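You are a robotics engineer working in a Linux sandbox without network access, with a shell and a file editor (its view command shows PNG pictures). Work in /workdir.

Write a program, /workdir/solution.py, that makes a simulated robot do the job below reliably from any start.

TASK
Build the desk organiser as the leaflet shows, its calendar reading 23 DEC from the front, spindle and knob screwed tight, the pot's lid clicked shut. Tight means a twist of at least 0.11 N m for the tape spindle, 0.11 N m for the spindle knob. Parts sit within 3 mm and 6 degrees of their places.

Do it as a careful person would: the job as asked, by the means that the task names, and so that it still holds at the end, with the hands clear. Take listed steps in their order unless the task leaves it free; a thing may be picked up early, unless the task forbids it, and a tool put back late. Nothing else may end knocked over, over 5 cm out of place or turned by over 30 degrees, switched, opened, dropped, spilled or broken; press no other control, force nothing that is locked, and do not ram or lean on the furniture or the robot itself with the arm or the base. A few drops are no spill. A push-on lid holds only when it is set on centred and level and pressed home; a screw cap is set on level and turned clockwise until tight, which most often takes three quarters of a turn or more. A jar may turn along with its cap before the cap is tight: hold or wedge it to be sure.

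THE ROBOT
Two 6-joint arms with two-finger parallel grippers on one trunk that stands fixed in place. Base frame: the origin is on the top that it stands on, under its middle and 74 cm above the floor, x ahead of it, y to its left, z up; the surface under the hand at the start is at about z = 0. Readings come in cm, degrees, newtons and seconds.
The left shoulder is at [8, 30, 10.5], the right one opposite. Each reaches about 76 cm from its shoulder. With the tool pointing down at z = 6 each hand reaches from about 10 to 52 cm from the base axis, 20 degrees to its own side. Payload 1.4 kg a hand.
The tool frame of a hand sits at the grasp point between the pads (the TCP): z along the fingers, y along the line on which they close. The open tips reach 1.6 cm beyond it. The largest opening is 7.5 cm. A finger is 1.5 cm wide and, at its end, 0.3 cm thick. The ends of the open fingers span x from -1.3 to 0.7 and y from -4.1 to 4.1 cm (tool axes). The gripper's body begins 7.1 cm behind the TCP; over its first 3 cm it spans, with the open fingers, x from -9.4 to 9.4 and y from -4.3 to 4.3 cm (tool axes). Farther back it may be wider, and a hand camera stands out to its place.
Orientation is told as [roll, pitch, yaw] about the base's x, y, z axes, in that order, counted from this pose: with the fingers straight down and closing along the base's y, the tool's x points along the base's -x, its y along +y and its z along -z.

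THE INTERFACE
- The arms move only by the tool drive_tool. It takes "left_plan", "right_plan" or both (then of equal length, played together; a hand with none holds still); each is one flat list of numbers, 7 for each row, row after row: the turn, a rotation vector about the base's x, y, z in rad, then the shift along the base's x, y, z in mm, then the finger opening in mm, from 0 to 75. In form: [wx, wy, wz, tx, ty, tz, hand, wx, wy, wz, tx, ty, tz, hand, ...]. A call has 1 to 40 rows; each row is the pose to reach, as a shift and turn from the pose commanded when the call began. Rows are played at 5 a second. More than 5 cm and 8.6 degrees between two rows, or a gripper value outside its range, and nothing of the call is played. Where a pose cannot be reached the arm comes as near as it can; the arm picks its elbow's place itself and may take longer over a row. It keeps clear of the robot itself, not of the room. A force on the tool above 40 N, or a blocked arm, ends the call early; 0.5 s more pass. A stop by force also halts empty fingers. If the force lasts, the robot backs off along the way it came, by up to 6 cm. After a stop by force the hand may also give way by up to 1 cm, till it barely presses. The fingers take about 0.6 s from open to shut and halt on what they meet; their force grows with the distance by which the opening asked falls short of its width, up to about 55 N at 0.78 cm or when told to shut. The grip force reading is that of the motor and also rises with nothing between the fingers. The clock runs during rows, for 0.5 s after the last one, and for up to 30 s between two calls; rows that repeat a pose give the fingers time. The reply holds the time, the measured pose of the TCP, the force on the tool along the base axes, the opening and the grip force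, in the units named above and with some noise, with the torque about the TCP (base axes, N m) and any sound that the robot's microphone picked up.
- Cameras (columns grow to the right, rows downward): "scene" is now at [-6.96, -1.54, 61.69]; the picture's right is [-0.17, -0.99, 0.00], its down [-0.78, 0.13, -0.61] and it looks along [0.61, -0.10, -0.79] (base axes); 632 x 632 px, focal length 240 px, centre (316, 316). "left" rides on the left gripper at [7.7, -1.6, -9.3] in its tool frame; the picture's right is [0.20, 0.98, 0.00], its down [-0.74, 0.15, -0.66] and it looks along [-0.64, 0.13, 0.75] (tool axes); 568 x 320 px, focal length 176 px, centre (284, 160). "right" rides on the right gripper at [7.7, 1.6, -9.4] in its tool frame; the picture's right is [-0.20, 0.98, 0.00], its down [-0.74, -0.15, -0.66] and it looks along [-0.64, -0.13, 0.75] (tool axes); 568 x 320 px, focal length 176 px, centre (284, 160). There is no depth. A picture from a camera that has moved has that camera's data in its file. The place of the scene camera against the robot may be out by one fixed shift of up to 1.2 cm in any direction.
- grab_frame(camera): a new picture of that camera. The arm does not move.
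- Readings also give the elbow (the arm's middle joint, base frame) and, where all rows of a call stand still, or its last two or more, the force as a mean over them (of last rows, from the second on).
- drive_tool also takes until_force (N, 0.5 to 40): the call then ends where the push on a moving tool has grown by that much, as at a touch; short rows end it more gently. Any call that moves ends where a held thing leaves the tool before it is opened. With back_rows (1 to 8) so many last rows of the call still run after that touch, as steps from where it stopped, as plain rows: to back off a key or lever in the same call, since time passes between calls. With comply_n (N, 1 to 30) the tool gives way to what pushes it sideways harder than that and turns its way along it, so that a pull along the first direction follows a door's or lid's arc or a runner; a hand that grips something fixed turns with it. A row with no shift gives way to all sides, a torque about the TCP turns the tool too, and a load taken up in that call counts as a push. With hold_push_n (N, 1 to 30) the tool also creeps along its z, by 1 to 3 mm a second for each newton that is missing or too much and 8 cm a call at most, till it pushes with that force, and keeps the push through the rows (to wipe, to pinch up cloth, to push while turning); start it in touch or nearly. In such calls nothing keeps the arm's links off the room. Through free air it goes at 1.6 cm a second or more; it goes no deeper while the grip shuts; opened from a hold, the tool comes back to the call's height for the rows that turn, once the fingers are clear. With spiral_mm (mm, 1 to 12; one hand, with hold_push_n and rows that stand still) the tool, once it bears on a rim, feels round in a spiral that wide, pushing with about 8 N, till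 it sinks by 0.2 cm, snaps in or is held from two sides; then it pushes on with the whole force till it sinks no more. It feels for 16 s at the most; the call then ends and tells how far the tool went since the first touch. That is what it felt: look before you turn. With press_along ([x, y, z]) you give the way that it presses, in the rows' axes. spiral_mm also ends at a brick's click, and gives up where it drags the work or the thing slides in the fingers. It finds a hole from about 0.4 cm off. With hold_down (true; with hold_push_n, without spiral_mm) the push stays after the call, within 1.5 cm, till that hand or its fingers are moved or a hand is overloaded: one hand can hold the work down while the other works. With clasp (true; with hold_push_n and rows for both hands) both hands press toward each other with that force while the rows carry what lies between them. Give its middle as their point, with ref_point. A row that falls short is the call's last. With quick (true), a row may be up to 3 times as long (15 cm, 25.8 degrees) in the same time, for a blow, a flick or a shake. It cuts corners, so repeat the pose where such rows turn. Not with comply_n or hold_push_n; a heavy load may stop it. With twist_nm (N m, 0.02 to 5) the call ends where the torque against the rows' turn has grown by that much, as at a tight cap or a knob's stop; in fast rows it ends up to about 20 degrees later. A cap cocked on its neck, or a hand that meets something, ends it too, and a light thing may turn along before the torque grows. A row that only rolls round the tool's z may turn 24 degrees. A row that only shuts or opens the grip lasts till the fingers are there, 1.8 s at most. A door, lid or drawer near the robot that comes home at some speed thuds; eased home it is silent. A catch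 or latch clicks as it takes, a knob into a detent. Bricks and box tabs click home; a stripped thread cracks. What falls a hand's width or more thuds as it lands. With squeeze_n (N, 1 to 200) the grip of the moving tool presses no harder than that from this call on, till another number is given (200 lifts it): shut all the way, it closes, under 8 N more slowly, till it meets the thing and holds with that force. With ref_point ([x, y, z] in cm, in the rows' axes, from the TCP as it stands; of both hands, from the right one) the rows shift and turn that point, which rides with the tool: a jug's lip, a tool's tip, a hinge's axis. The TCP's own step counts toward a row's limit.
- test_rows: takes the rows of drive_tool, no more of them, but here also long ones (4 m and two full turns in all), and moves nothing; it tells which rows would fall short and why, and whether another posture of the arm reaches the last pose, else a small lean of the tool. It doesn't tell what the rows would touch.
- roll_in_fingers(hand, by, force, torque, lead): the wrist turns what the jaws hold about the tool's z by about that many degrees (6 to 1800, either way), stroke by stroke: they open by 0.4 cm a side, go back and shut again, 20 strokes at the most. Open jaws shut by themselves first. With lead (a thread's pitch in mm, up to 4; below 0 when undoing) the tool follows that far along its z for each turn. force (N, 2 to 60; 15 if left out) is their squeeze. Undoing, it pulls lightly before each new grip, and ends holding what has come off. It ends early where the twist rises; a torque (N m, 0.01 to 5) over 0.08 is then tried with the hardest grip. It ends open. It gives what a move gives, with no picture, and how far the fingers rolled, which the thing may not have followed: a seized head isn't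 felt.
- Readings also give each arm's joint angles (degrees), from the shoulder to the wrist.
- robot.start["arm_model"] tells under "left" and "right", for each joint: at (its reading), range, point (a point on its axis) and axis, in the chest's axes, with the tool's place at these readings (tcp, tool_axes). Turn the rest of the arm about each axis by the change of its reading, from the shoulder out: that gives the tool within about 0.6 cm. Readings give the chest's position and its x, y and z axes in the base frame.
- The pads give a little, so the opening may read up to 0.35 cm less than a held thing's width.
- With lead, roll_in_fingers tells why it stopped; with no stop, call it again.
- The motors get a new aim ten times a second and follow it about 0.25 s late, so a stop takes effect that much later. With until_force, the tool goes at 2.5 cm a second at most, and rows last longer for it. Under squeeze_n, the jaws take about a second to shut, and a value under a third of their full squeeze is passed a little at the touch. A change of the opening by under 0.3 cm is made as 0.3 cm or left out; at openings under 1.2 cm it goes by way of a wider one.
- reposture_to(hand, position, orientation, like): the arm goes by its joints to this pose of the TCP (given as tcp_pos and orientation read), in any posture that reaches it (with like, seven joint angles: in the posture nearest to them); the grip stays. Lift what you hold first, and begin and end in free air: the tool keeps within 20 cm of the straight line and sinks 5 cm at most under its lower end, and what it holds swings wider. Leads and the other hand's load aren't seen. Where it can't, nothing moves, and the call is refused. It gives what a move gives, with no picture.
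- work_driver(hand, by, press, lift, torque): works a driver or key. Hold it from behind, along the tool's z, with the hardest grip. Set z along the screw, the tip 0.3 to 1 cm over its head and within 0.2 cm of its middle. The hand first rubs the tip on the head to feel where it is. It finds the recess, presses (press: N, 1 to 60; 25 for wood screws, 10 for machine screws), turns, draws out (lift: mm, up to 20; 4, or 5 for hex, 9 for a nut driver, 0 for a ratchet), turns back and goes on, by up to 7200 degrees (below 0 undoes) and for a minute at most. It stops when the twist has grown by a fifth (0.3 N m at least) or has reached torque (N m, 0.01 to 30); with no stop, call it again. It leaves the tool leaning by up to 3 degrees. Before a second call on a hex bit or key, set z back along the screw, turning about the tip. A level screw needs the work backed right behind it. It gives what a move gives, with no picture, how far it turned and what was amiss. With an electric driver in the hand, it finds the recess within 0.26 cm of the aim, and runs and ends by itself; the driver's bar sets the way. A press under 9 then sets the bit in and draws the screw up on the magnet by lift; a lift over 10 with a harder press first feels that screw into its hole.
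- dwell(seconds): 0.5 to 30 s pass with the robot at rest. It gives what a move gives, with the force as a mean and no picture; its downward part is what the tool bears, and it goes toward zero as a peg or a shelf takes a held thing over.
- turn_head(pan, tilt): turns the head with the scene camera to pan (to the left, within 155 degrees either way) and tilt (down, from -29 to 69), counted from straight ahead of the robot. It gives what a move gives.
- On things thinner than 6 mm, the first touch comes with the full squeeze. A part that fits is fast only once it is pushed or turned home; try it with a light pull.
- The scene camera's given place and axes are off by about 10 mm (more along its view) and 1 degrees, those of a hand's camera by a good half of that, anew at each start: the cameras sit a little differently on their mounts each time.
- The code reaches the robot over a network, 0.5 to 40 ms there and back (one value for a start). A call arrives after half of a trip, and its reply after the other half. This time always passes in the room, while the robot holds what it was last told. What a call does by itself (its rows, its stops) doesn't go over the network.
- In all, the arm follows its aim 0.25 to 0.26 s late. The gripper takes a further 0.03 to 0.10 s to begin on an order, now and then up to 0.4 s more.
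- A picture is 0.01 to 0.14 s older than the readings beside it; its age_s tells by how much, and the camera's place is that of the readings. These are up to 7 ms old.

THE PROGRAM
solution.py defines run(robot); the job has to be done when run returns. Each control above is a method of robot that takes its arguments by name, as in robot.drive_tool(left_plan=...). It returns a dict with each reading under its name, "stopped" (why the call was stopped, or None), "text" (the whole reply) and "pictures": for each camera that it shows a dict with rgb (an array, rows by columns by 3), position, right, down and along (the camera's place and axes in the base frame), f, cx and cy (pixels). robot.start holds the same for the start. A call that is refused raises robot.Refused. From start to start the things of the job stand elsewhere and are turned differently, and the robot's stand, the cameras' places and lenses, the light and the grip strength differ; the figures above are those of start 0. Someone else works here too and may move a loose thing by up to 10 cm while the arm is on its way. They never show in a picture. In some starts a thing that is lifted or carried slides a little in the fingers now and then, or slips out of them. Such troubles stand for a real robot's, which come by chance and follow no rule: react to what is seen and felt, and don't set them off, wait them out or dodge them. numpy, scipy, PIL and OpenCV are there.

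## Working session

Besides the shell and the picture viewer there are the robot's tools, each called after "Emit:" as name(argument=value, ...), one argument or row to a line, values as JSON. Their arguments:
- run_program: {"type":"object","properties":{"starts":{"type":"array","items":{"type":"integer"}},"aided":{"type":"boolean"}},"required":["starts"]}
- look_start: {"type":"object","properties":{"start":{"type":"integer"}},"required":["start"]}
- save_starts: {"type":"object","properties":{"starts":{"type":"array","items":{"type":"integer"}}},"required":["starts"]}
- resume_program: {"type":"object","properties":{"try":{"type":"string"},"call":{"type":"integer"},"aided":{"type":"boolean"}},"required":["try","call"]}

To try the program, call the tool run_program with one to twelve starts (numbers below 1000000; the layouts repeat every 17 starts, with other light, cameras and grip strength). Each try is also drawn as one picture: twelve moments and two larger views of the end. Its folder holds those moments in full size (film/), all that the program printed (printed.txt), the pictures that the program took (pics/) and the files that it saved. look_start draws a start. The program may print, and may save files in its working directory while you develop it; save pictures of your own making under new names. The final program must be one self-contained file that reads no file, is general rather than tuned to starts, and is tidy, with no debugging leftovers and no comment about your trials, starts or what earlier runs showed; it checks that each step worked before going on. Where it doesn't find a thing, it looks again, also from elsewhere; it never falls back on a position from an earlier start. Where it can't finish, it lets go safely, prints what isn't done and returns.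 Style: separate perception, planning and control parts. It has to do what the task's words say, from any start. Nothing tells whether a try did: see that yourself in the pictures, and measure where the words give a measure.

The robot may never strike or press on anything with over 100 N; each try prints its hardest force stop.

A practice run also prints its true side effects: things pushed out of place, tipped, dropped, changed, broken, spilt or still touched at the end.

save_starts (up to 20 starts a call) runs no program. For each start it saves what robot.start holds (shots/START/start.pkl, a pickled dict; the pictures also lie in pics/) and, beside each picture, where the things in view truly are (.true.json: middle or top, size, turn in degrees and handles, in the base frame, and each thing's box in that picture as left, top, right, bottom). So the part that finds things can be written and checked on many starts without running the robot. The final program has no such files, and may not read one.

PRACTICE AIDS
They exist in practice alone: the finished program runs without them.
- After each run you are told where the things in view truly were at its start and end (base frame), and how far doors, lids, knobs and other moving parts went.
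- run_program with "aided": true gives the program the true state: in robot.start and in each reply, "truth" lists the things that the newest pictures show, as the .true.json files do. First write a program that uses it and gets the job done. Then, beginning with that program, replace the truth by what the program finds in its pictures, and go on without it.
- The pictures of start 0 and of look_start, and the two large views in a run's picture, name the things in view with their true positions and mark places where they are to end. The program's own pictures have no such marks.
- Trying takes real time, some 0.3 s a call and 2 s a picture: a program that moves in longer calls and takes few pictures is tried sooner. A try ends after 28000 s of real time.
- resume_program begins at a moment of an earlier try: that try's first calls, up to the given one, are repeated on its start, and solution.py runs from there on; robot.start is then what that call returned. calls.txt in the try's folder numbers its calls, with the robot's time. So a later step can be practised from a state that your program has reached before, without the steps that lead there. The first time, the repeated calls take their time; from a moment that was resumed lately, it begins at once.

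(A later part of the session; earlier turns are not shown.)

```bash
cd /workdir; mkdir -p dev v; cat > dev/util.py <<'E'
import json,pickle,numpy as np,cv2
def start(i): return pickle.load(open(f'/workdir/shots/{i}/start.pkl','rb'))
def truth(i):
    out=[]
    for c in ['scene','left','right']:
        for t in json.load(open(f'/workdir/shots/{i}/pics/000_{c}.true.json'))['things']:
            if not any(o['name']==t['name'] and o['centre']==t['centre'] for o in out): out.append(t)
    return out
def save(n,rgb): cv2.imwrite(f'/workdir/v/{n}.png',np.ascontiguousarray(rgb[...,::-1]))
def up(a,k): return cv2.resize(a,None,fx=k,fy=k,interpolation=cv2.INTER_CUBIC)
E
cd dev; python3 - <<'E'
from util import *
s=start(0); im=s['pictures']['scene']['rgb']
save('a',up(im[190:410,110:520],4))
save('b',up(im[195:310,235:395],8))
for i in range(17):
    print('---',i, start(i)['left_tcp_pos'],start(i)['right_tcp_pos'],start(i)['head pan, tilt'],start(i)['pictures']['scene']['f'],start(i)['pictures']['left']['f'])
    for t in sorted(truth(i),key=lambda t:(t['name'],t['size'])): print('  ',t['name'],t['centre'],t['size'],t['yaw'],t['tilt'],t['foot_top_z'],{k:v for k,v in t.items() if k not in('name','centre','size','yaw','tilt','foot_top_z','box')})
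E
```

```text
--- 0 [39.85, 29.66, 10.85] [18.81, -62.9, 11.65] [-9.7, 52.1] 240.2 175.5
   clip pot [31.5, -39.2, 2.4] [4.4, 4.4, 3.2] 90.0 0 [0.8, 4.0] {}
   clip pot lid [31.5, -45.4, 2.1] [4.4, 4.4, 2.5] 90.0 0 [0.8, 3.3] {}
   date cube [40.3, -12.2, 1.8] [3.6, 3.6, 3.6] -155.0 0 [0.0, 3.6] {}
   date cube [30.5, 19.4, 3.4] [3.6, 3.6, 3.6] -4.0 0 [1.6, 5.2] {}
   letter divider [34.8, 32.1, 2.9] [9.0, 0.6, 5.0] -94.0 0 [0.4, 5.4] {}
   letter divider [23.7, 33.0, 3.7] [9.0, 0.6, 6.5] -94.0 0 [0.4, 6.9] {}
   letter divider [40.4, 31.7, 4.4] [9.0, 0.6, 8.0] -94.0 0 [0.4, 8.4] {}
   letter divider [29.2, 32.5, 5.2] [9.0, 0.6, 9.5] -94.0 0 [0.4, 9.9] {}
   month bar [23.1, 20.0, 3.1] [7.6, 1.6, 1.6] -94.0 0 [2.3, 3.9] {}
   organiser base [28.4, -18.3, 1.5] [32.0, 14.0, 3.0] -89.0 0 [0.0, 3.0] {}
   pencil cup [39.3, -40.5, 3.8] [4.8, 4.8, 6.0] 90.0 0 [0.8, 6.8] {}
   pencil cup [42.1, -60.5, 4.6] [4.8, 4.8, 7.5] 132.0 0 [0.8, 8.3] {}
   pencil cup [39.3, -48.5, 5.3] [4.8, 4.8, 9.0] 90.0 0 [0.8, 9.8] {}
   tape roll [20.5, -54.0, 1.6] [4.6, 4.6, 1.5] -178.0 0 [0.8, 2.3] {}
   tape roll [21.1, -43.1, 1.6] [4.6, 4.6, 1.5] 99.0 0 [0.8, 2.3] {}
   tape roll [29.9, -65.0, 0.8] [4.6, 4.6, 1.5] -1.0 0 [0.0, 1.5] {}
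--- 1 [39.63, 29.64, 11.79] [16.31, -54.08, 12.48] [-13.1, 57.0] 249.4 175.5
   clip pot [31.5, -39.2, 2.4] [4.4, 4.4, 3.2] 90.0 0 [0.8, 4.0] {}
   clip pot lid [31.5, -45.4, 2.1] [4.4, 4.4, 2.5] 90.0 0 [0.8, 3.3] {}
   date cube [43.1, 8.7, 1.8] [3.6, 3.6, 3.6] 159.0 90 [0.0, 3.6] {}
   date cube [31.0, 19.0, 3.4] [3.6, 3.6, 3.6] 0.0 0 [1.6, 5.2] {}
   letter divider [34.3, 32.0, 2.9] [9.0, 0.6, 5.0] -90.0 0 [0.4, 5.4] {}
   letter divider [23.1, 32.0, 3.7] [9.0, 0.6, 6.5] -90.0 0 [0.4, 6.9] {}
   letter divider [39.9, 32.0, 4.4] [9.0, 0.6, 8.0] -90.0 0 [0.4, 8.4] {}
   letter divider [28.7, 32.0, 5.2] [9.0, 0.6, 9.5] -90.0 0 [0.4, 9.9] {}
   month bar [23.5, 19.0, 3.1] [7.6, 1.6, 1.6] -90.0 0 [2.3, 3.9] {}
   organiser base [27.5, -17.0, 1.5] [32.0, 14.0, 3.0] -90.0 0 [0.0, 3.0] {}
   pencil cup [39.3, -34.9, 3.6] [4.8, 4.8, 6.0] -65.0 20 [-0.3, 7.5] {}
   pencil cup [21.2, -59.7, 4.6] [4.8, 4.8, 7.5] 95.0 0 [0.8, 8.3] {}
   pencil cup [49.7, -57.4, 2.4] [4.8, 4.8, 9.0] 86.0 90 [-0.8, 5.5] {}
   tape roll [43.4, -64.8, 0.8] [4.6, 4.6, 1.5] 67.0 0 [0.0, 1.5] {}
   tape roll [23.7, -40.5, 1.6] [4.6, 4.6, 1.5] 90.0 0 [0.8, 2.3] {}
   tape roll [40.1, -48.4, 1.6] [4.6, 4.6, 1.5] 90.0 0 [0.8, 2.3] {}
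--- 2 [39.87, 29.67, 11.12] [17.97, -53.42, 11.9] [-11.8, 60.9] 305.3 175.5
   clip pot [31.5, -39.2, 2.4] [4.4, 4.4, 3.2] 90.0 0 [0.8, 4.0] {}
   clip pot lid [31.5, -45.4, 2.1] [4.4, 4.4, 2.5] 90.0 0 [0.8, 3.3] {}
   date cube [48.6, 34.5, 1.8] [3.6, 3.6, 3.6] 27.0 0 [0.0, 3.6] {}
   date cube [30.0, 19.2, 3.4] [3.6, 3.6, 3.6] -4.0 0 [1.6, 5.2] {}
   letter divider [34.3, 31.9, 2.9] [9.0, 0.6, 5.0] -94.0 0 [0.4, 5.4] {}
   letter divider [23.1, 32.7, 3.7] [9.0, 0.6, 6.5] -94.0 0 [0.4, 6.9] {}
   letter divider [39.9, 31.5, 4.4] [9.0, 0.6, 8.0] -94.0 0 [0.4, 8.4] {}
   letter divider [28.7, 32.3, 5.2] [9.0, 0.6, 9.5] -94.0 0 [0.4, 9.9] {}
   month bar [22.5, 19.8, 3.1] [7.6, 1.6, 1.6] -94.0 0 [2.3, 3.9] {}
   organiser base [29.1, -16.0, 1.5] [32.0, 14.0, 3.0] -92.0 0 [0.0, 3.0] {}
   pencil cup [42.3, -37.3, 3.8] [4.8, 4.8, 6.0] 160.0 0 [0.8, 6.8] {}
   pencil cup [25.1, -55.4, 4.6] [4.8, 4.8, 7.5] -170.0 0 [0.8, 8.3] {}
   pencil cup [42.6, -48.9, 5.3] [4.8, 4.8, 9.0] -136.0 0 [0.8, 9.8] {}
   tape roll [22.3, -66.0, 0.8] [4.6, 4.6, 1.5] -159.0 0 [0.0, 1.5] {}
   tape roll [23.7, -40.5, 1.6] [4.6, 4.6, 1.5] 90.0 0 [0.8, 2.3] {}
   tape roll [23.7, -48.5, 1.6] [4.6, 4.6, 1.5] 90.0 0 [0.8, 2.3] {}
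--- 3 [39.84, 29.64, 10.83] [20.4, -62.29, 11.65] [-12.6, 50.8] 279.8 175.5
   clip pot [30.8, -39.1, 2.4] [4.4, 4.4, 3.2] 87.0 0 [0.8, 4.0] {}
   clip pot lid [30.4, -45.3, 2.1] [4.4, 4.4, 2.5] 87.0 0 [0.8, 3.3] {}
   date cube [46.6, 20.1, 1.8] [3.6, 3.6, 3.6] 124.0 90 [0.0, 3.6] {}
   date cube [31.0, 19.0, 3.4] [3.6, 3.6, 3.6] 0.0 0 [1.6, 5.2] {}
   letter divider [34.3, 32.0, 2.9] [9.0, 0.6, 5.0] -90.0 0 [0.4, 5.4] {}
   letter divider [23.1, 32.0, 3.7] [9.0, 0.6, 6.5] -90.0 0 [0.4, 6.9] {}
   letter divider [39.9, 32.0, 4.4] [9.0, 0.6, 8.0] -90.0 0 [0.4, 8.4] {}
   letter divider [28.7, 32.0, 5.2] [9.0, 0.6, 9.5] -90.0 0 [0.4, 9.9] {}
   month bar [23.5, 19.0, 3.1] [7.6, 1.6, 1.6] -90.0 0 [2.3, 3.9] {}
   organiser base [30.3, -16.2, 1.5] [32.0, 14.0, 3.0] -93.0 0 [0.0, 3.0] {}
   pencil cup [38.5, -40.8, 3.8] [4.8, 4.8, 6.0] 87.0 0 [0.8, 6.8] {}
   pencil cup [27.2, -66.8, 3.8] [4.8, 4.8, 7.5] -57.0 0 [0.0, 7.5] {}
   pencil cup [48.3, -54.4, 2.4] [4.8, 4.8, 9.0] -91.0 90 [-0.5, 5.3] {}
   tape roll [22.0, -55.9, 1.6] [4.6, 4.6, 1.5] 87.0 0 [0.8, 2.3] {}
   tape roll [21.0, -39.5, 1.6] [4.6, 4.6, 1.5] -94.0 0 [0.8, 2.3] {}
   tape roll [42.2, -58.3, 1.3] [4.6, 4.6, 1.5] -104.0 15 [-0.1, 2.7] {}
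--- 4 [39.31, 29.72, 10.29] [39.76, -29.67, 11.89] [-12.9, 62.5] 278.6 175.5
   clip pot [31.5, -39.2, 2.4] [4.4, 4.4, 3.2] 90.0 0 [0.8, 4.0] {}
   clip pot lid [31.5, -45.4, 2.1] [4.4, 4.4, 2.5] 90.0 0 [0.8, 3.3] {}
   date cube [45.4, 14.3, 1.8] [3.6, 3.6, 3.6] 82.0 90 [0.0, 3.6] {}
   date cube [29.7, 20.0, 3.4] [3.6, 3.6, 3.6] 5.0 0 [1.6, 5.2] {}
   letter divider [32.0, 33.2, 2.9] [9.0, 0.6, 5.0] -85.0 0 [0.4, 5.4] {}
   letter divider [20.8, 32.3, 3.7] [9.0, 0.6, 6.5] -85.0 0 [0.4, 6.9] {}
   letter divider [37.6, 33.7, 4.4] [9.0, 0.6, 8.0] -85.0 0 [0.4, 8.4] {}
   letter divider [26.4, 32.8, 5.2] [9.0, 0.6, 9.5] -85.0 0 [0.4, 9.9] {}
   month bar [22.2, 19.4, 3.1] [7.6, 1.6, 1.6] -85.0 0 [2.3, 3.9] {}
   organiser base [29.3, -18.0, 1.5] [32.0, 14.0, 3.0] -88.0 0 [0.0, 3.0] {}
   pencil cup [40.5, -39.1, 3.8] [4.8, 4.8, 6.0] 79.0 0 [0.8, 6.8] {}
   pencil cup [41.8, -48.2, 4.6] [4.8, 4.8, 7.5] 97.0 0 [0.8, 8.3] {}
   pencil cup [22.2, -55.3, 5.3] [4.8, 4.8, 9.0] -133.0 0 [0.8, 9.8] {}
   tape roll [36.6, -65.7, 0.8] [4.6, 4.6, 1.5] -26.0 0 [0.0, 1.5] {}
   tape roll [20.7, -45.0, 1.6] [4.6, 4.6, 1.5] 103.0 0 [0.8, 2.3] {}
   tape roll [25.2, -65.2, 0.8] [4.6, 4.6, 1.5] -152.0 0 [0.0, 1.5] {}
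--- 5 [39.2, 29.66, 11.08] [39.75, -29.7, 11.76] [-11.6, 49.3] 300.3 175.5
   clip pot [28.3, -38.9, 2.4] [4.4, 4.4, 3.2] 90.0 0 [0.8, 4.0] {}
   clip pot lid [28.3, -45.1, 2.1] [4.4, 4.4, 2.5] 90.0 0 [0.8, 3.3] {}
   date cube [36.6, 25.1, 3.4] [3.6, 3.6, 3.6] 96.0 0 [1.6, 5.2] {}
   date cube [29.8, 19.6, 3.4] [3.6, 3.6, 3.6] 2.0 0 [1.6, 5.2] {}
   letter divider [32.7, 32.7, 2.9] [9.0, 0.6, 5.0] -88.0 0 [0.4, 5.4] {}
   letter divider [21.5, 32.4, 3.7] [9.0, 0.6, 6.5] -88.0 0 [0.4, 6.9] {}
   letter divider [38.3, 32.9, 4.4] [9.0, 0.6, 8.0] -88.0 0 [0.4, 8.4] {}
   letter divider [27.1, 32.6, 5.2] [9.0, 0.6, 9.5] -88.0 0 [0.4, 9.9] {}
   month bar [22.3, 19.4, 3.1] [7.6, 1.6, 1.6] -88.0 0 [2.3, 3.9] {}
   organiser base [31.0, -16.0, 1.5] [32.0, 14.0, 3.0] -83.0 0 [0.0, 3.0] {}
   pencil cup [37.6, -38.8, 3.8] [4.8, 4.8, 6.0] 108.0 0 [0.8, 6.8] {}
   pencil cup [39.4, -52.0, 4.6] [4.8, 4.8, 7.5] 158.0 0 [0.8, 8.3] {}
   pencil cup [21.2, -55.0, 5.3] [4.8, 4.8, 9.0] -9.0 0 [0.8, 9.8] {}
   tape roll [20.4, -65.8, 0.8] [4.6, 4.6, 1.5] -42.0 0 [0.0, 1.5] {}
   tape roll [20.1, -48.3, 1.6] [4.6, 4.6, 1.5] 178.0 0 [0.8, 2.3] {}
   tape roll [38.9, -65.1, 0.8] [4.6, 4.6, 1.5] 131.0 0 [0.0, 1.5] {}
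--- 6 [39.83, 29.71, 10.77] [18.14, -53.1, 11.77] [-11.3, 54.4] 239.8 175.5
   clip pot [31.5, -39.2, 2.4] [4.4, 4.4, 3.2] 90.0 0 [0.8, 4.0] {}
   clip pot lid [31.5, -45.4, 2.1] [4.4, 4.4, 2.5] 90.0 0 [0.8, 3.3] {}
   date cube [49.3, 21.6, 1.8] [3.6, 3.6, 3.6] -63.0 0 [0.0, 3.6] {}
   date cube [30.4, 19.2, 3.4] [3.6, 3.6, 3.6] 0.0 0 [1.6, 5.2] {}
   letter divider [33.6, 32.2, 2.9] [9.0, 0.6, 5.0] -90.0 0 [0.4, 5.4] {}
   letter divider [22.4, 32.2, 3.7] [9.0, 0.6, 6.5] -90.0 0 [0.4, 6.9] {}
   letter divider [39.2, 32.3, 4.4] [9.0, 0.6, 8.0] -90.0 0 [0.4, 8.4] {}
   letter divider [28.0, 32.2, 5.2] [9.0, 0.6, 9.5] -90.0 0 [0.4, 9.9] {}
   month bar [22.9, 19.2, 3.1] [7.6, 1.6, 1.6] -90.0 0 [2.3, 3.9] {}
   organiser base [29.8, -17.6, 1.5] [32.0, 14.0, 3.0] -86.0 0 [0.0, 3.0] {}
   pencil cup [42.8, -34.3, 3.5] [4.8, 4.8, 6.0] -71.0 14 [-0.2, 7.1] {}
   pencil cup [44.8, -59.7, 4.2] [4.8, 4.8, 7.5] -138.0 15 [-0.3, 8.7] {}
   pencil cup [25.9, -64.6, 4.5] [4.8, 4.8, 9.0] -34.0 0 [0.0, 9.0] {}
   tape roll [23.9, -48.5, 1.6] [4.6, 4.6, 1.5] 57.0 0 [0.8, 2.3] {}
   tape roll [40.8, -47.8, 1.6] [4.6, 4.6, 1.5] 42.0 0 [0.8, 2.3] {}
   tape spindle [31.5, -51.6, 3.8] [2.6, 2.6, 5.9] 90.0 0 [0.8, 6.7] {}
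--- 7 [39.68, 29.64, 10.95] [39.74, -29.76, 11.84] [-12.9, 58.7] 303.5 175.5
   clip pot [24.7, -38.7, 2.4] [4.4, 4.4, 3.2] 90.0 0 [0.8, 4.0] {}
   clip pot lid [24.6, -44.9, 2.1] [4.4, 4.4, 2.5] 90.0 0 [0.8, 3.3] {}
   date cube [42.6, 25.0, 1.8] [3.6, 3.6, 3.6] 57.0 0 [0.0, 3.6] {}
   date cube [26.0, 19.0, 3.4] [3.6, 3.6, 3.6] 0.0 0 [1.6, 5.2] {}
   letter divider [29.3, 32.0, 2.9] [9.0, 0.6, 5.0] -90.0 0 [0.4, 5.4] {}
   letter divider [18.1, 32.0, 3.7] [9.0, 0.6, 6.5] -90.0 0 [0.4, 6.9] {}
   letter divider [34.9, 32.0, 4.4] [9.0, 0.6, 8.0] -90.0 0 [0.4, 8.4] {}
   letter divider [23.7, 32.0, 5.2] [9.0, 0.6, 9.5] -90.0 0 [0.4, 9.9] {}
   month bar [18.5, 19.0, 3.1] [7.6, 1.6, 1.6] -90.0 0 [2.3, 3.9] {}
   organiser base [26.2, -15.9, 1.5] [32.0, 14.0, 3.0] -96.0 0 [0.0, 3.0] {}
   pencil cup [32.5, -40.0, 3.8] [4.8, 4.8, 6.0] 90.0 0 [0.8, 6.8] {}
   pencil cup [32.4, -48.0, 5.3] [4.8, 4.8, 9.0] 90.0 0 [0.8, 9.8] {}
   tape roll [19.1, -65.7, 0.8] [4.6, 4.6, 1.5] -166.0 0 [0.0, 1.5] {}
   tape roll [29.1, -65.8, 0.8] [4.6, 4.6, 1.5] 123.0 0 [0.0, 1.5] {}
   tape roll [16.0, -46.6, 1.6] [4.6, 4.6, 1.5] -177.0 0 [0.8, 2.3] {}
   tape spindle [24.6, -51.1, 3.8] [2.6, 2.6, 5.9] 90.0 0 [0.8, 6.7] {}
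--- 8 [39.65, 29.62, 11.09] [18.77, -62.89, 11.8] [-12.4, 55.7] 314.8 175.5
   clip pot [31.5, -39.2, 2.4] [4.4, 4.4, 3.2] 90.0 0 [0.8, 4.0] {}
   clip pot lid [31.5, -45.4, 2.1] [4.4, 4.4, 2.5] 90.0 0 [0.8, 3.3] {}
   date cube [40.6, 15.3, 3.4] [3.6, 3.6, 3.6] 74.0 0 [1.6, 5.2] {}
   date cube [29.6, 19.9, 3.4] [3.6, 3.6, 3.6] 2.0 0 [1.6, 5.2] {}
   letter divider [32.5, 33.0, 2.9] [9.0, 0.6, 5.0] -88.0 0 [0.4, 5.4] {}
   letter divider [21.3, 32.6, 3.7] [9.0, 0.6, 6.5] -88.0 0 [0.4, 6.9] {}
   letter divider [38.1, 33.1, 4.4] [9.0, 0.6, 8.0] -88.0 0 [0.4, 8.4] {}
   letter divider [26.9, 32.8, 5.2] [9.0, 0.6, 9.5] -88.0 0 [0.4, 9.9] {}
   month bar [22.1, 19.6, 3.1] [7.6, 1.6, 1.6] -88.0 0 [2.3, 3.9] {}
   organiser base [28.5, -16.2, 1.5] [32.0, 14.0, 3.0] -92.0 0 [0.0, 3.0] {}
   pencil cup [41.9, -42.6, 3.8] [4.8, 4.8, 6.0] -155.0 0 [0.8, 6.8] {}
   pencil cup [44.8, -55.5, 4.2] [4.8, 4.8, 7.5] -169.0 15 [-0.1, 8.6] {}
   pencil cup [39.9, -65.5, 4.5] [4.8, 4.8, 9.0] 77.0 0 [0.0, 9.0] {}
   tape roll [22.6, -65.5, 0.8] [4.6, 4.6, 1.5] 136.0 0 [0.0, 1.5] {}
   tape roll [25.2, -56.5, 1.6] [4.6, 4.6, 1.5] 155.0 0 [0.8, 2.3] {}
   tape roll [21.3, -47.3, 1.6] [4.6, 4.6, 1.5] 176.0 0 [0.8, 2.3] {}
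--- 9 [39.65, 29.66, 10.9] [39.82, -29.73, 11.72] [-11.1, 58.2] 321.2 175.5
   clip pot [31.5, -39.2, 2.4] [4.4, 4.4, 3.2] 90.0 0 [0.8, 4.0] {}
   clip pot lid [31.5, -45.4, 2.1] [4.4, 4.4, 2.5] 90.0 0 [0.8, 3.3] {}
   date cube [42.3, 16.1, 3.4] [3.6, 3.6, 3.6] -9.0 0 [1.6, 5.2] {}
   date cube [31.0, 19.0, 3.4] [3.6, 3.6, 3.6] 0.0 0 [1.6, 5.2] {}
   letter divider [34.3, 32.0, 2.9] [9.0, 0.6, 5.0] -90.0 0 [0.4, 5.4] {}
   letter divider [23.1, 32.0, 3.7] [9.0, 0.6, 6.5] -90.0 0 [0.4, 6.9] {}
   letter divider [39.9, 32.0, 4.4] [9.0, 0.6, 8.0] -90.0 0 [0.4, 8.4] {}
   letter divider [28.7, 32.0, 5.2] [9.0, 0.6, 9.5] -90.0 0 [0.4, 9.9] {}
   month bar [23.5, 19.0, 3.1] [7.6, 1.6, 1.6] -90.0 0 [2.3, 3.9] {}
   organiser base [29.3, -16.4, 1.5] [32.0, 14.0, 3.0] -94.0 0 [0.0, 3.0] {}
   pencil cup [23.3, -38.4, 3.8] [4.8, 4.8, 6.0] 42.0 0 [0.8, 6.8] {}
   pencil cup [29.9, -66.0, 3.8] [4.8, 4.8, 7.5] 9.0 0 [0.0, 7.5] {}
   pencil cup [38.1, -65.5, 4.5] [4.8, 4.8, 9.0] 124.0 0 [0.0, 9.0] {}
   tape roll [40.1, -52.6, 1.6] [4.6, 4.6, 1.5] 170.0 0 [0.8, 2.3] {}
   tape roll [21.3, -64.8, 0.8] [4.6, 4.6, 1.5] 155.0 0 [0.0, 1.5] {}
   tape roll [20.2, -49.7, 1.6] [4.6, 4.6, 1.5] -116.0 0 [0.8, 2.3] {}
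--- 10 [39.67, 29.66, 11.06] [18.66, -62.84, 11.83] [-9.5, 48.5] 304.3 175.5
   clip pot [31.5, -39.2, 2.4] [4.4, 4.4, 3.2] 90.0 0 [0.8, 4.0] {}
   clip pot lid [31.5, -45.4, 2.1] [4.4, 4.4, 2.5] 90.0 0 [0.8, 3.3] {}
   date cube [39.6, -9.2, 1.8] [3.6, 3.6, 3.6] -112.0 0 [0.0, 3.6] {}
   date cube [29.2, 19.1, 3.4] [3.6, 3.6, 3.6] -1.0 0 [1.6, 5.2] {}
   letter divider [32.8, 32.0, 2.9] [9.0, 0.6, 5.0] -91.0 0 [0.4, 5.4] {}
   letter divider [21.6, 32.2, 3.7] [9.0, 0.6, 6.5] -91.0 0 [0.4, 6.9] {}
   letter divider [38.4, 31.9, 4.4] [9.0, 0.6, 8.0] -91.0 0 [0.4, 8.4] {}
   letter divider [27.2, 32.1, 5.2] [9.0, 0.6, 9.5] -91.0 0 [0.4, 9.9] {}
   month bar [21.7, 19.2, 3.1] [7.6, 1.6, 1.6] -91.0 0 [2.3, 3.9] {}
   organiser base [28.5, -18.0, 1.5] [32.0, 14.0, 3.0] -90.0 0 [0.0, 3.0] {}
   pencil cup [44.1, -39.0, 3.6] [4.8, 4.8, 6.0] 146.0 20 [-0.4, 7.6] {}
   pencil cup [45.6, -57.8, 4.1] [4.8, 4.8, 7.5] 78.0 11 [-0.1, 8.3] {}
   pencil cup [39.6, -46.8, 5.3] [4.8, 4.8, 9.0] -74.0 0 [0.8, 9.8] {}
   tape roll [45.0, -65.6, 0.8] [4.6, 4.6, 1.5] -147.0 0 [0.0, 1.5] {}
   tape roll [23.7, -40.5, 1.6] [4.6, 4.6, 1.5] 90.0 0 [0.8, 2.3] {}
   tape roll [24.7, -57.8, 1.6] [4.6, 4.6, 1.5] 17.0 0 [0.8, 2.3] {}
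--- 11 [39.79, 29.69, 12.24] [15.97, -54.17, 12.39] [-9.7, 50.4] 293.4 175.5
   clip pot [31.5, -39.2, 2.4] [4.4, 4.4, 3.2] 90.0 0 [0.8, 4.0] {}
   clip pot lid [31.5, -45.4, 2.1] [4.4, 4.4, 2.5] 90.0 0 [0.8, 3.3] {}
   date cube [16.9, 15.5, 1.8] [3.6, 3.6, 3.6] 8.0 0 [0.0, 3.6] {}
   date cube [31.1, 19.9, 3.4] [3.6, 3.6, 3.6] 0.0 0 [1.6, 5.2] {}
   letter divider [34.3, 32.9, 2.9] [9.0, 0.6, 5.0] -90.0 0 [0.4, 5.4] {}
   letter divider [23.1, 32.8, 3.7] [9.0, 0.6, 6.5] -90.0 0 [0.4, 6.9] {}
   letter divider [39.9, 32.9, 4.4] [9.0, 0.6, 8.0] -90.0 0 [0.4, 8.4] {}
   letter divider [28.7, 32.9, 5.2] [9.0, 0.6, 9.5] -90.0 0 [0.4, 9.9] {}
   month bar [23.6, 19.8, 3.1] [7.6, 1.6, 1.6] -90.0 0 [2.3, 3.9] {}
   organiser base [29.3, -17.6, 1.5] [32.0, 14.0, 3.0] -95.0 0 [0.0, 3.0] {}
   pencil cup [39.3, -40.5, 3.8] [4.8, 4.8, 6.0] 90.0 0 [0.8, 6.8] {}
   pencil cup [40.7, -66.1, 3.8] [4.8, 4.8, 7.5] 72.0 0 [0.0, 7.5] {}
   pencil cup [31.9, -65.6, 4.5] [4.8, 4.8, 9.0] -12.0 0 [0.0, 9.0] {}
   tape roll [24.1, -61.9, 1.3] [4.6, 4.6, 1.5] 136.0 16 [-0.3, 2.9] {}
   tape roll [38.7, -47.3, 1.6] [4.6, 4.6, 1.5] -64.0 0 [0.8, 2.3] {}
   tape roll [23.7, -48.5, 1.6] [4.6, 4.6, 1.5] 90.0 0 [0.8, 2.3] {}
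--- 12 [39.84, 29.69, 10.97] [18.66, -62.87, 11.74] [-12.3, 54.1] 245.5 175.5
   clip pot [31.5, -39.2, 2.4] [4.4, 4.4, 3.2] 90.0 0 [0.8, 4.0] {}
   clip pot lid [31.5, -45.4, 2.1] [4.4, 4.4, 2.5] 90.0 0 [0.8, 3.3] {}
   date cube [15.4, 6.5, 1.8] [3.6, 3.6, 3.6] -177.0 0 [0.0, 3.6] {}
   date cube [30.3, 19.0, 3.4] [3.6, 3.6, 3.6] -5.0 0 [1.6, 5.2] {}
   letter divider [34.7, 31.7, 2.9] [9.0, 0.6, 5.0] -95.0 0 [0.4, 5.4] {}
   letter divider [23.6, 32.7, 3.7] [9.0, 0.6, 6.5] -95.0 0 [0.4, 6.9] {}
   letter divider [40.3, 31.1, 4.4] [9.0, 0.6, 8.0] -95.0 0 [0.4, 8.4] {}
   letter divider [29.2, 32.2, 5.2] [9.0, 0.6, 9.5] -95.0 0 [0.4, 9.9] {}
   month bar [22.8, 19.7, 3.1] [7.6, 1.6, 1.6] -95.0 0 [2.3, 3.9] {}
   organiser base [29.2, -16.5, 1.5] [32.0, 14.0, 3.0] -90.0 0 [0.0, 3.0] {}
   pencil cup [45.2, -40.7, 3.4] [4.8, 4.8, 6.0] 117.0 12 [-0.2, 7.0] {}
   pencil cup [42.9, -65.8, 3.8] [4.8, 4.8, 7.5] 152.0 0 [0.0, 7.5] {}
   pencil cup [39.3, -48.5, 5.3] [4.8, 4.8, 9.0] 90.0 0 [0.8, 9.8] {}
   tape roll [21.0, -62.2, 1.3] [4.6, 4.6, 1.5] -76.0 14 [-0.1, 2.7] {}
   tape roll [23.0, -38.0, 1.6] [4.6, 4.6, 1.5] 67.0 0 [0.8, 2.3] {}
   tape roll [23.7, -48.5, 1.6] [4.6, 4.6, 1.5] 90.0 0 [0.8, 2.3] {}
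--- 13 [39.69, 29.7, 11.01] [20.92, -62.08, 11.63] [-10.2, 61.4] 282.9 175.5
   clip pot [31.5, -39.2, 2.4] [4.4, 4.4, 3.2] 90.0 0 [0.8, 4.0] {}
   clip pot lid [31.5, -45.4, 2.1] [4.4, 4.4, 2.5] 90.0 0 [0.8, 3.3] {}
   date cube [46.7, 33.7, 1.8] [3.6, 3.6, 3.6] 35.0 0 [0.0, 3.6] {}
   date cube [29.5, 19.2, 3.4] [3.6, 3.6, 3.6] 1.0 0 [1.6, 5.2] {}
   letter divider [32.7, 32.2, 2.9] [9.0, 0.6, 5.0] -89.0 0 [0.4, 5.4] {}
   letter divider [21.5, 32.1, 3.7] [9.0, 0.6, 6.5] -89.0 0 [0.4, 6.9] {}
   letter divider [38.3, 32.2, 4.4] [9.0, 0.6, 8.0] -89.0 0 [0.4, 8.4] {}
   letter divider [27.1, 32.1, 5.2] [9.0, 0.6, 9.5] -89.0 0 [0.4, 9.9] {}
   month bar [22.0, 19.1, 3.1] [7.6, 1.6, 1.6] -89.0 0 [2.3, 3.9] {}
   organiser base [29.1, -17.6, 1.5] [32.0, 14.0, 3.0] -89.0 0 [0.0, 3.0] {}
   pencil cup [35.1, -65.7, 3.0] [4.8, 4.8, 6.0] 148.0 0 [0.0, 6.0] {}
   pencil cup [44.0, -64.7, 3.8] [4.8, 4.8, 7.5] 62.0 0 [0.0, 7.5] {}
   pencil cup [39.3, -48.5, 5.3] [4.8, 4.8, 9.0] 90.0 0 [0.8, 9.8] {}
   tape roll [26.4, -66.5, 0.8] [4.6, 4.6, 1.5] 11.0 0 [0.0, 1.5] {}
   tape roll [23.7, -40.5, 1.6] [4.6, 4.6, 1.5] 90.0 0 [0.8, 2.3] {}
   tape roll [37.8, -41.8, 1.6] [4.6, 4.6, 1.5] 74.0 0 [0.8, 2.3] {}
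--- 14 [39.73, 29.59, 10.89] [18.79, -62.84, 11.63] [-12.3, 59.2] 303.3 175.5
   clip pot [31.5, -39.2, 2.4] [4.4, 4.4, 3.2] 90.0 0 [0.8, 4.0] {}
   clip pot lid [31.5, -45.4, 2.1] [4.4, 4.4, 2.5] 90.0 0 [0.8, 3.3] {}
   date cube [16.0, 15.1, 1.8] [3.6, 3.6, 3.6] 35.0 0 [0.0, 3.6] {}
   date cube [31.0, 19.0, 3.4] [3.6, 3.6, 3.6] 0.0 0 [1.6, 5.2] {}
   letter divider [34.3, 32.0, 2.9] [9.0, 0.6, 5.0] -90.0 0 [0.4, 5.4] {}
   letter divider [23.1, 32.0, 3.7] [9.0, 0.6, 6.5] -90.0 0 [0.4, 6.9] {}
   letter divider [39.9, 32.0, 4.4] [9.0, 0.6, 8.0] -90.0 0 [0.4, 8.4] {}
   letter divider [28.7, 32.0, 5.2] [9.0, 0.6, 9.5] -90.0 0 [0.4, 9.9] {}
   month bar [23.5, 19.0, 3.1] [7.6, 1.6, 1.6] -90.0 0 [2.3, 3.9] {}
   organiser base [30.5, -17.4, 1.5] [32.0, 14.0, 3.0] -90.0 0 [0.0, 3.0] {}
   pencil cup [42.4, -36.8, 3.8] [4.8, 4.8, 6.0] -95.0 0 [0.8, 6.8] {}
   pencil cup [40.3, -63.1, 4.2] [4.8, 4.8, 7.5] 158.0 13 [-0.2, 8.5] {}
   pencil cup [39.3, -48.5, 5.3] [4.8, 4.8, 9.0] 90.0 0 [0.8, 9.8] {}
   tape roll [22.6, -66.3, 0.8] [4.6, 4.6, 1.5] -32.0 0 [0.0, 1.5] {}
   tape roll [24.3, -38.8, 1.6] [4.6, 4.6, 1.5] -53.0 0 [0.8, 2.3] {}
   tape roll [20.7, -50.1, 1.6] [4.6, 4.6, 1.5] 61.0 0 [0.8, 2.3] {}
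--- 15 [39.8, 29.63, 10.21] [17.47, -53.56, 12.91] [-11.2, 43.0] 235.9 175.5
   clip pot [31.2, -38.3, 2.4] [4.4, 4.4, 3.2] 94.0 0 [0.8, 4.0] {}
   clip pot lid [31.6, -44.5, 2.1] [4.4, 4.4, 2.5] 94.0 0 [0.8, 3.3] {}
   date cube [38.3, 21.7, 3.4] [3.6, 3.6, 3.6] -2.0 0 [1.6, 5.2] {}
   date cube [30.6, 19.0, 3.4] [3.6, 3.6, 3.6] -2.0 0 [1.6, 5.2] {}
   letter divider [34.3, 31.9, 2.9] [9.0, 0.6, 5.0] -92.0 0 [0.4, 5.4] {}
   letter divider [23.1, 32.3, 3.7] [9.0, 0.6, 6.5] -92.0 0 [0.4, 6.9] {}
   letter divider [39.9, 31.7, 4.4] [9.0, 0.6, 8.0] -92.0 0 [0.4, 8.4] {}
   letter divider [28.7, 32.1, 5.2] [9.0, 0.6, 9.5] -92.0 0 [0.4, 9.9] {}
   month bar [23.1, 19.3, 3.1] [7.6, 1.6, 1.6] -92.0 0 [2.3, 3.9] {}
   organiser base [28.6, -15.9, 1.5] [32.0, 14.0, 3.0] -90.0 0 [0.0, 3.0] {}
   pencil cup [23.5, -64.3, 3.0] [4.8, 4.8, 6.0] -92.0 0 [0.0, 6.0] {}
   pencil cup [42.4, -65.9, 3.8] [4.8, 4.8, 7.5] -9.0 0 [0.0, 7.5] {}
   pencil cup [42.8, -43.6, 5.3] [4.8, 4.8, 9.0] -114.0 0 [0.8, 9.8] {}
   tape roll [23.3, -54.4, 1.6] [4.6, 4.6, 1.5] -154.0 0 [0.8, 2.3] {}
   tape roll [21.2, -37.9, 1.6] [4.6, 4.6, 1.5] 68.0 0 [0.8, 2.3] {}
   tape roll [20.3, -46.2, 1.6] [4.6, 4.6, 1.5] -158.0 0 [0.8, 2.3] {}
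--- 16 [39.32, 29.66, 11.02] [21.26, -61.97, 11.68] [-8.7, 61.0] 283.1 175.5
   clip pot [30.8, -38.7, 2.4] [4.4, 4.4, 3.2] 92.0 0 [0.8, 4.0] {}
   clip pot lid [31.0, -44.9, 2.1] [4.4, 4.4, 2.5] 92.0 0 [0.8, 3.3] {}
   date cube [37.7, 24.1, 3.4] [3.6, 3.6, 3.6] 6.0 0 [1.6, 5.2] {}
   date cube [31.0, 19.0, 3.4] [3.6, 3.6, 3.6] 0.0 0 [1.6, 5.2] {}
   letter divider [34.3, 32.0, 2.9] [9.0, 0.6, 5.0] -90.0 0 [0.4, 5.4] {}
   letter divider [23.1, 32.0, 3.7] [9.0, 0.6, 6.5] -90.0 0 [0.4, 6.9] {}
   letter divider [39.9, 32.0, 4.4] [9.0, 0.6, 8.0] -90.0 0 [0.4, 8.4] {}
   letter divider [28.7, 32.0, 5.2] [9.0, 0.6, 9.5] -90.0 0 [0.4, 9.9] {}
   month bar [23.5, 19.0, 3.1] [7.6, 1.6, 1.6] -90.0 0 [2.3, 3.9] {}
   organiser base [30.8, -15.4, 1.5] [32.0, 14.0, 3.0] -94.0 0 [0.0, 3.0] {}
   pencil cup [45.4, -48.1, 3.4] [4.8, 4.8, 6.0] 32.0 10 [-0.2, 6.9] {}
   pencil cup [29.8, -66.0, 3.8] [4.8, 4.8, 7.5] 105.0 0 [0.0, 7.5] {}
   pencil cup [40.7, -57.7, 5.3] [4.8, 4.8, 9.0] -130.0 0 [0.8, 9.8] {}
   tape roll [23.7, -56.3, 1.6] [4.6, 4.6, 1.5] 92.0 0 [0.8, 2.3] {}
   tape roll [23.0, -40.4, 1.6] [4.6, 4.6, 1.5] 92.0 0 [0.8, 2.3] {}
   tape roll [20.3, -47.3, 1.6] [4.6, 4.6, 1.5] -122.0 0 [0.8, 2.3] {}
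```

View /workdir/v/a.png

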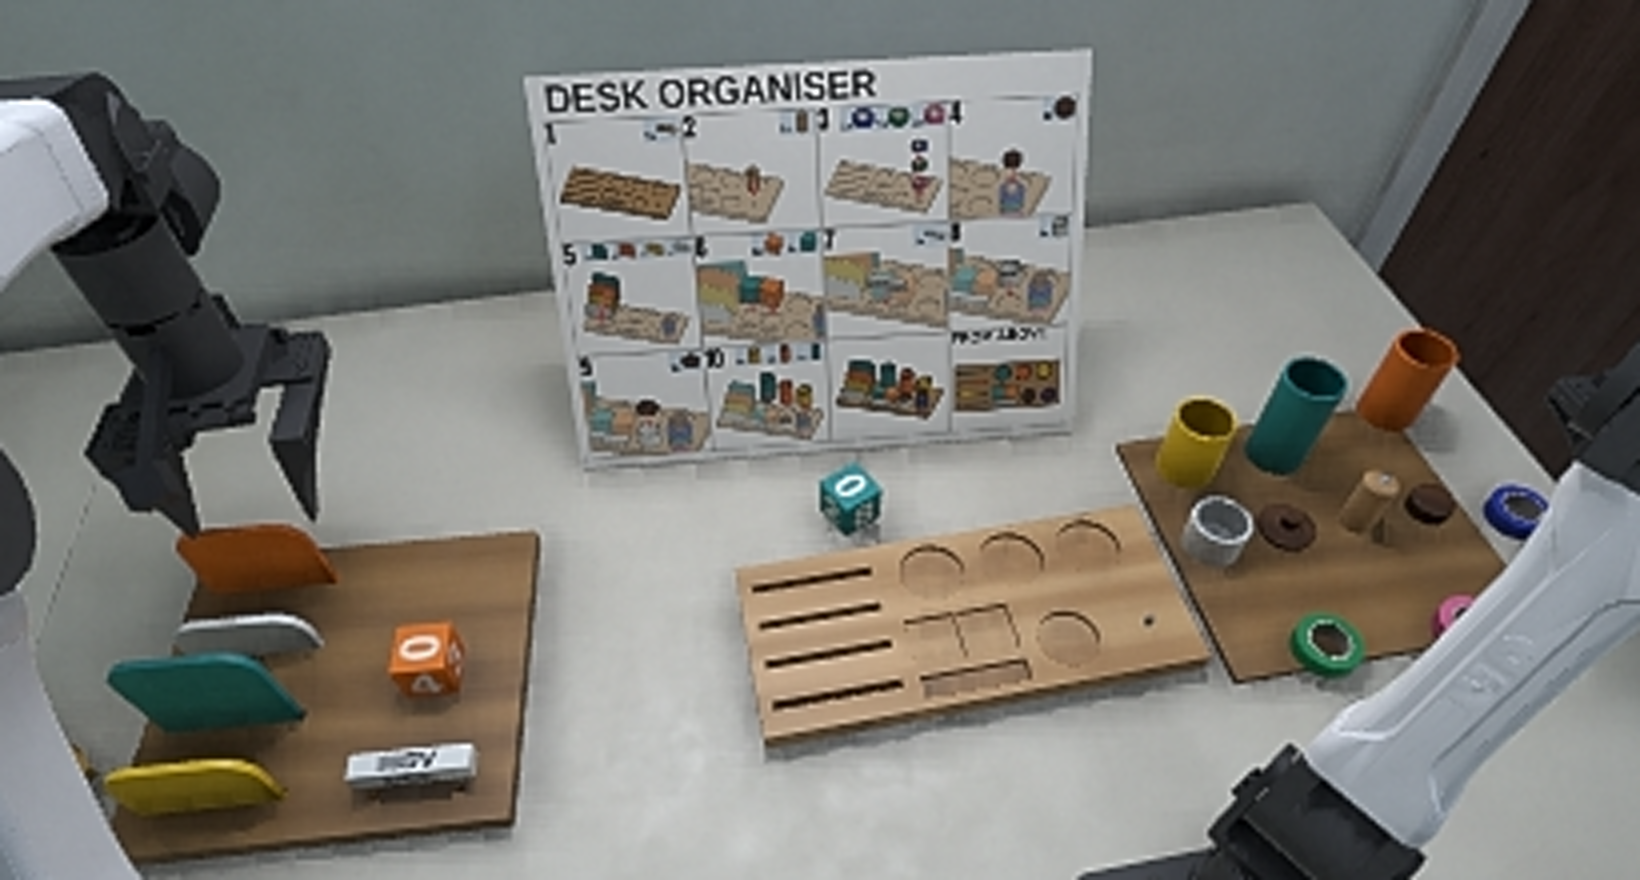

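View /workdir/v/b.png

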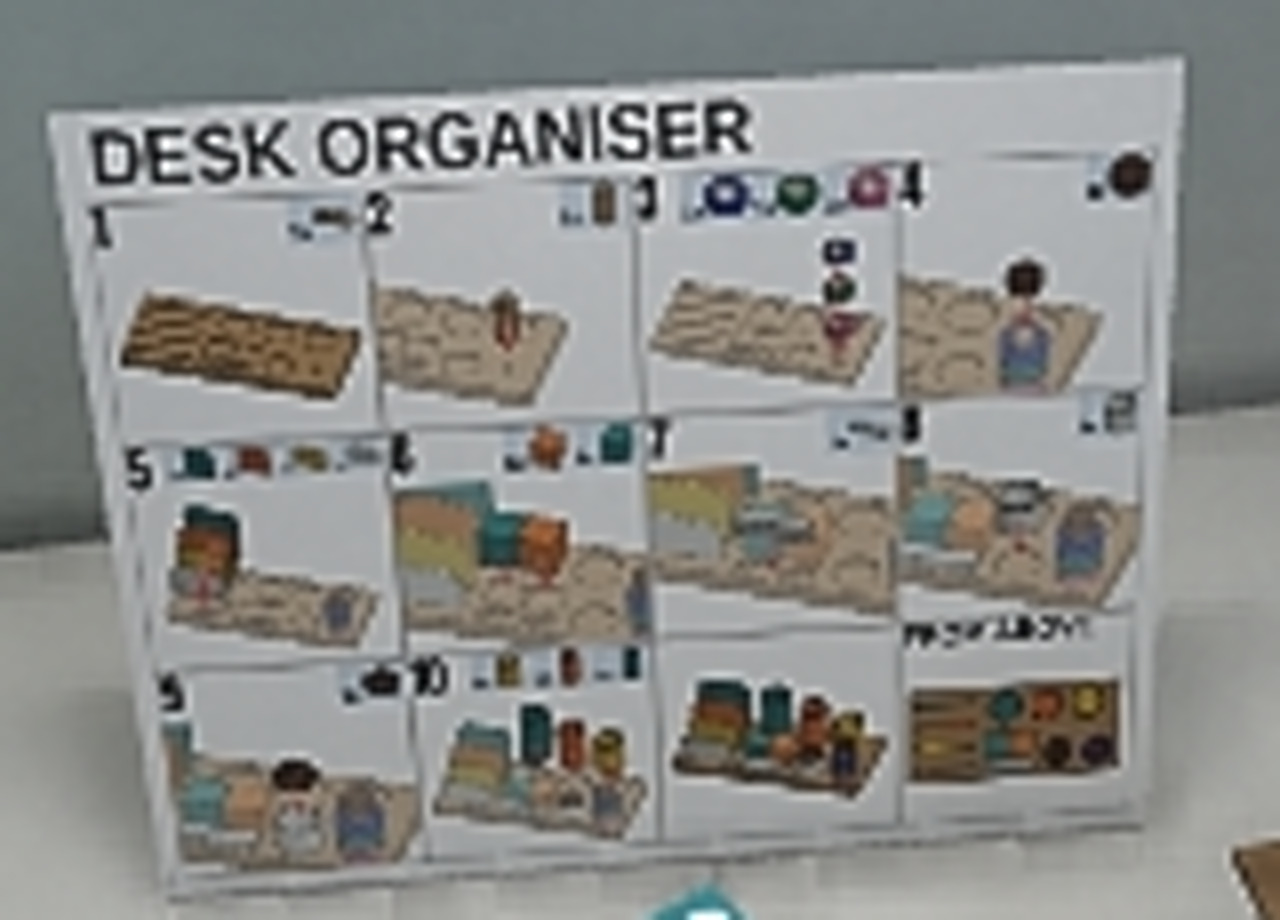

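```bash
cd /workdir/dev; python3 - <<'E'
from util import *
def rect(p,z=0,x0=10,x1=72,y0=-75,y1=45,k=7):
    ys=np.arange(y1,y0,-1/k); xs=np.arange(x1,x0,-1/k)
    Y,X=np.meshgrid(ys,xs)
    P=np.stack([X,Y,np.full_like(X,z)],-1)-p['position']
    d=P@p['along']
    u=p['cx']+p['f']*(P@p['right'])/d; v=p['cy']+p['f']*(P@p['down'])/d
    return cv2.remap(p['rgb'],u.astype('f4'),v.astype('f4'),cv2.INTER_CUBIC)
ims=[]
for i in range(17):
    r=rect(start(i)['pictures']['scene']); cv2.putText(r,str(i),(10,30),0,1,(255,0,0),2); ims.append(r)
ims.append(ims[0]*0)
for j in range(3):
    save(f'm{j}',np.vstack([np.hstack(ims[j*6+2*r:j*6+2*r+2]) for r in range(3)]))
E
```

```text
(no output)
```

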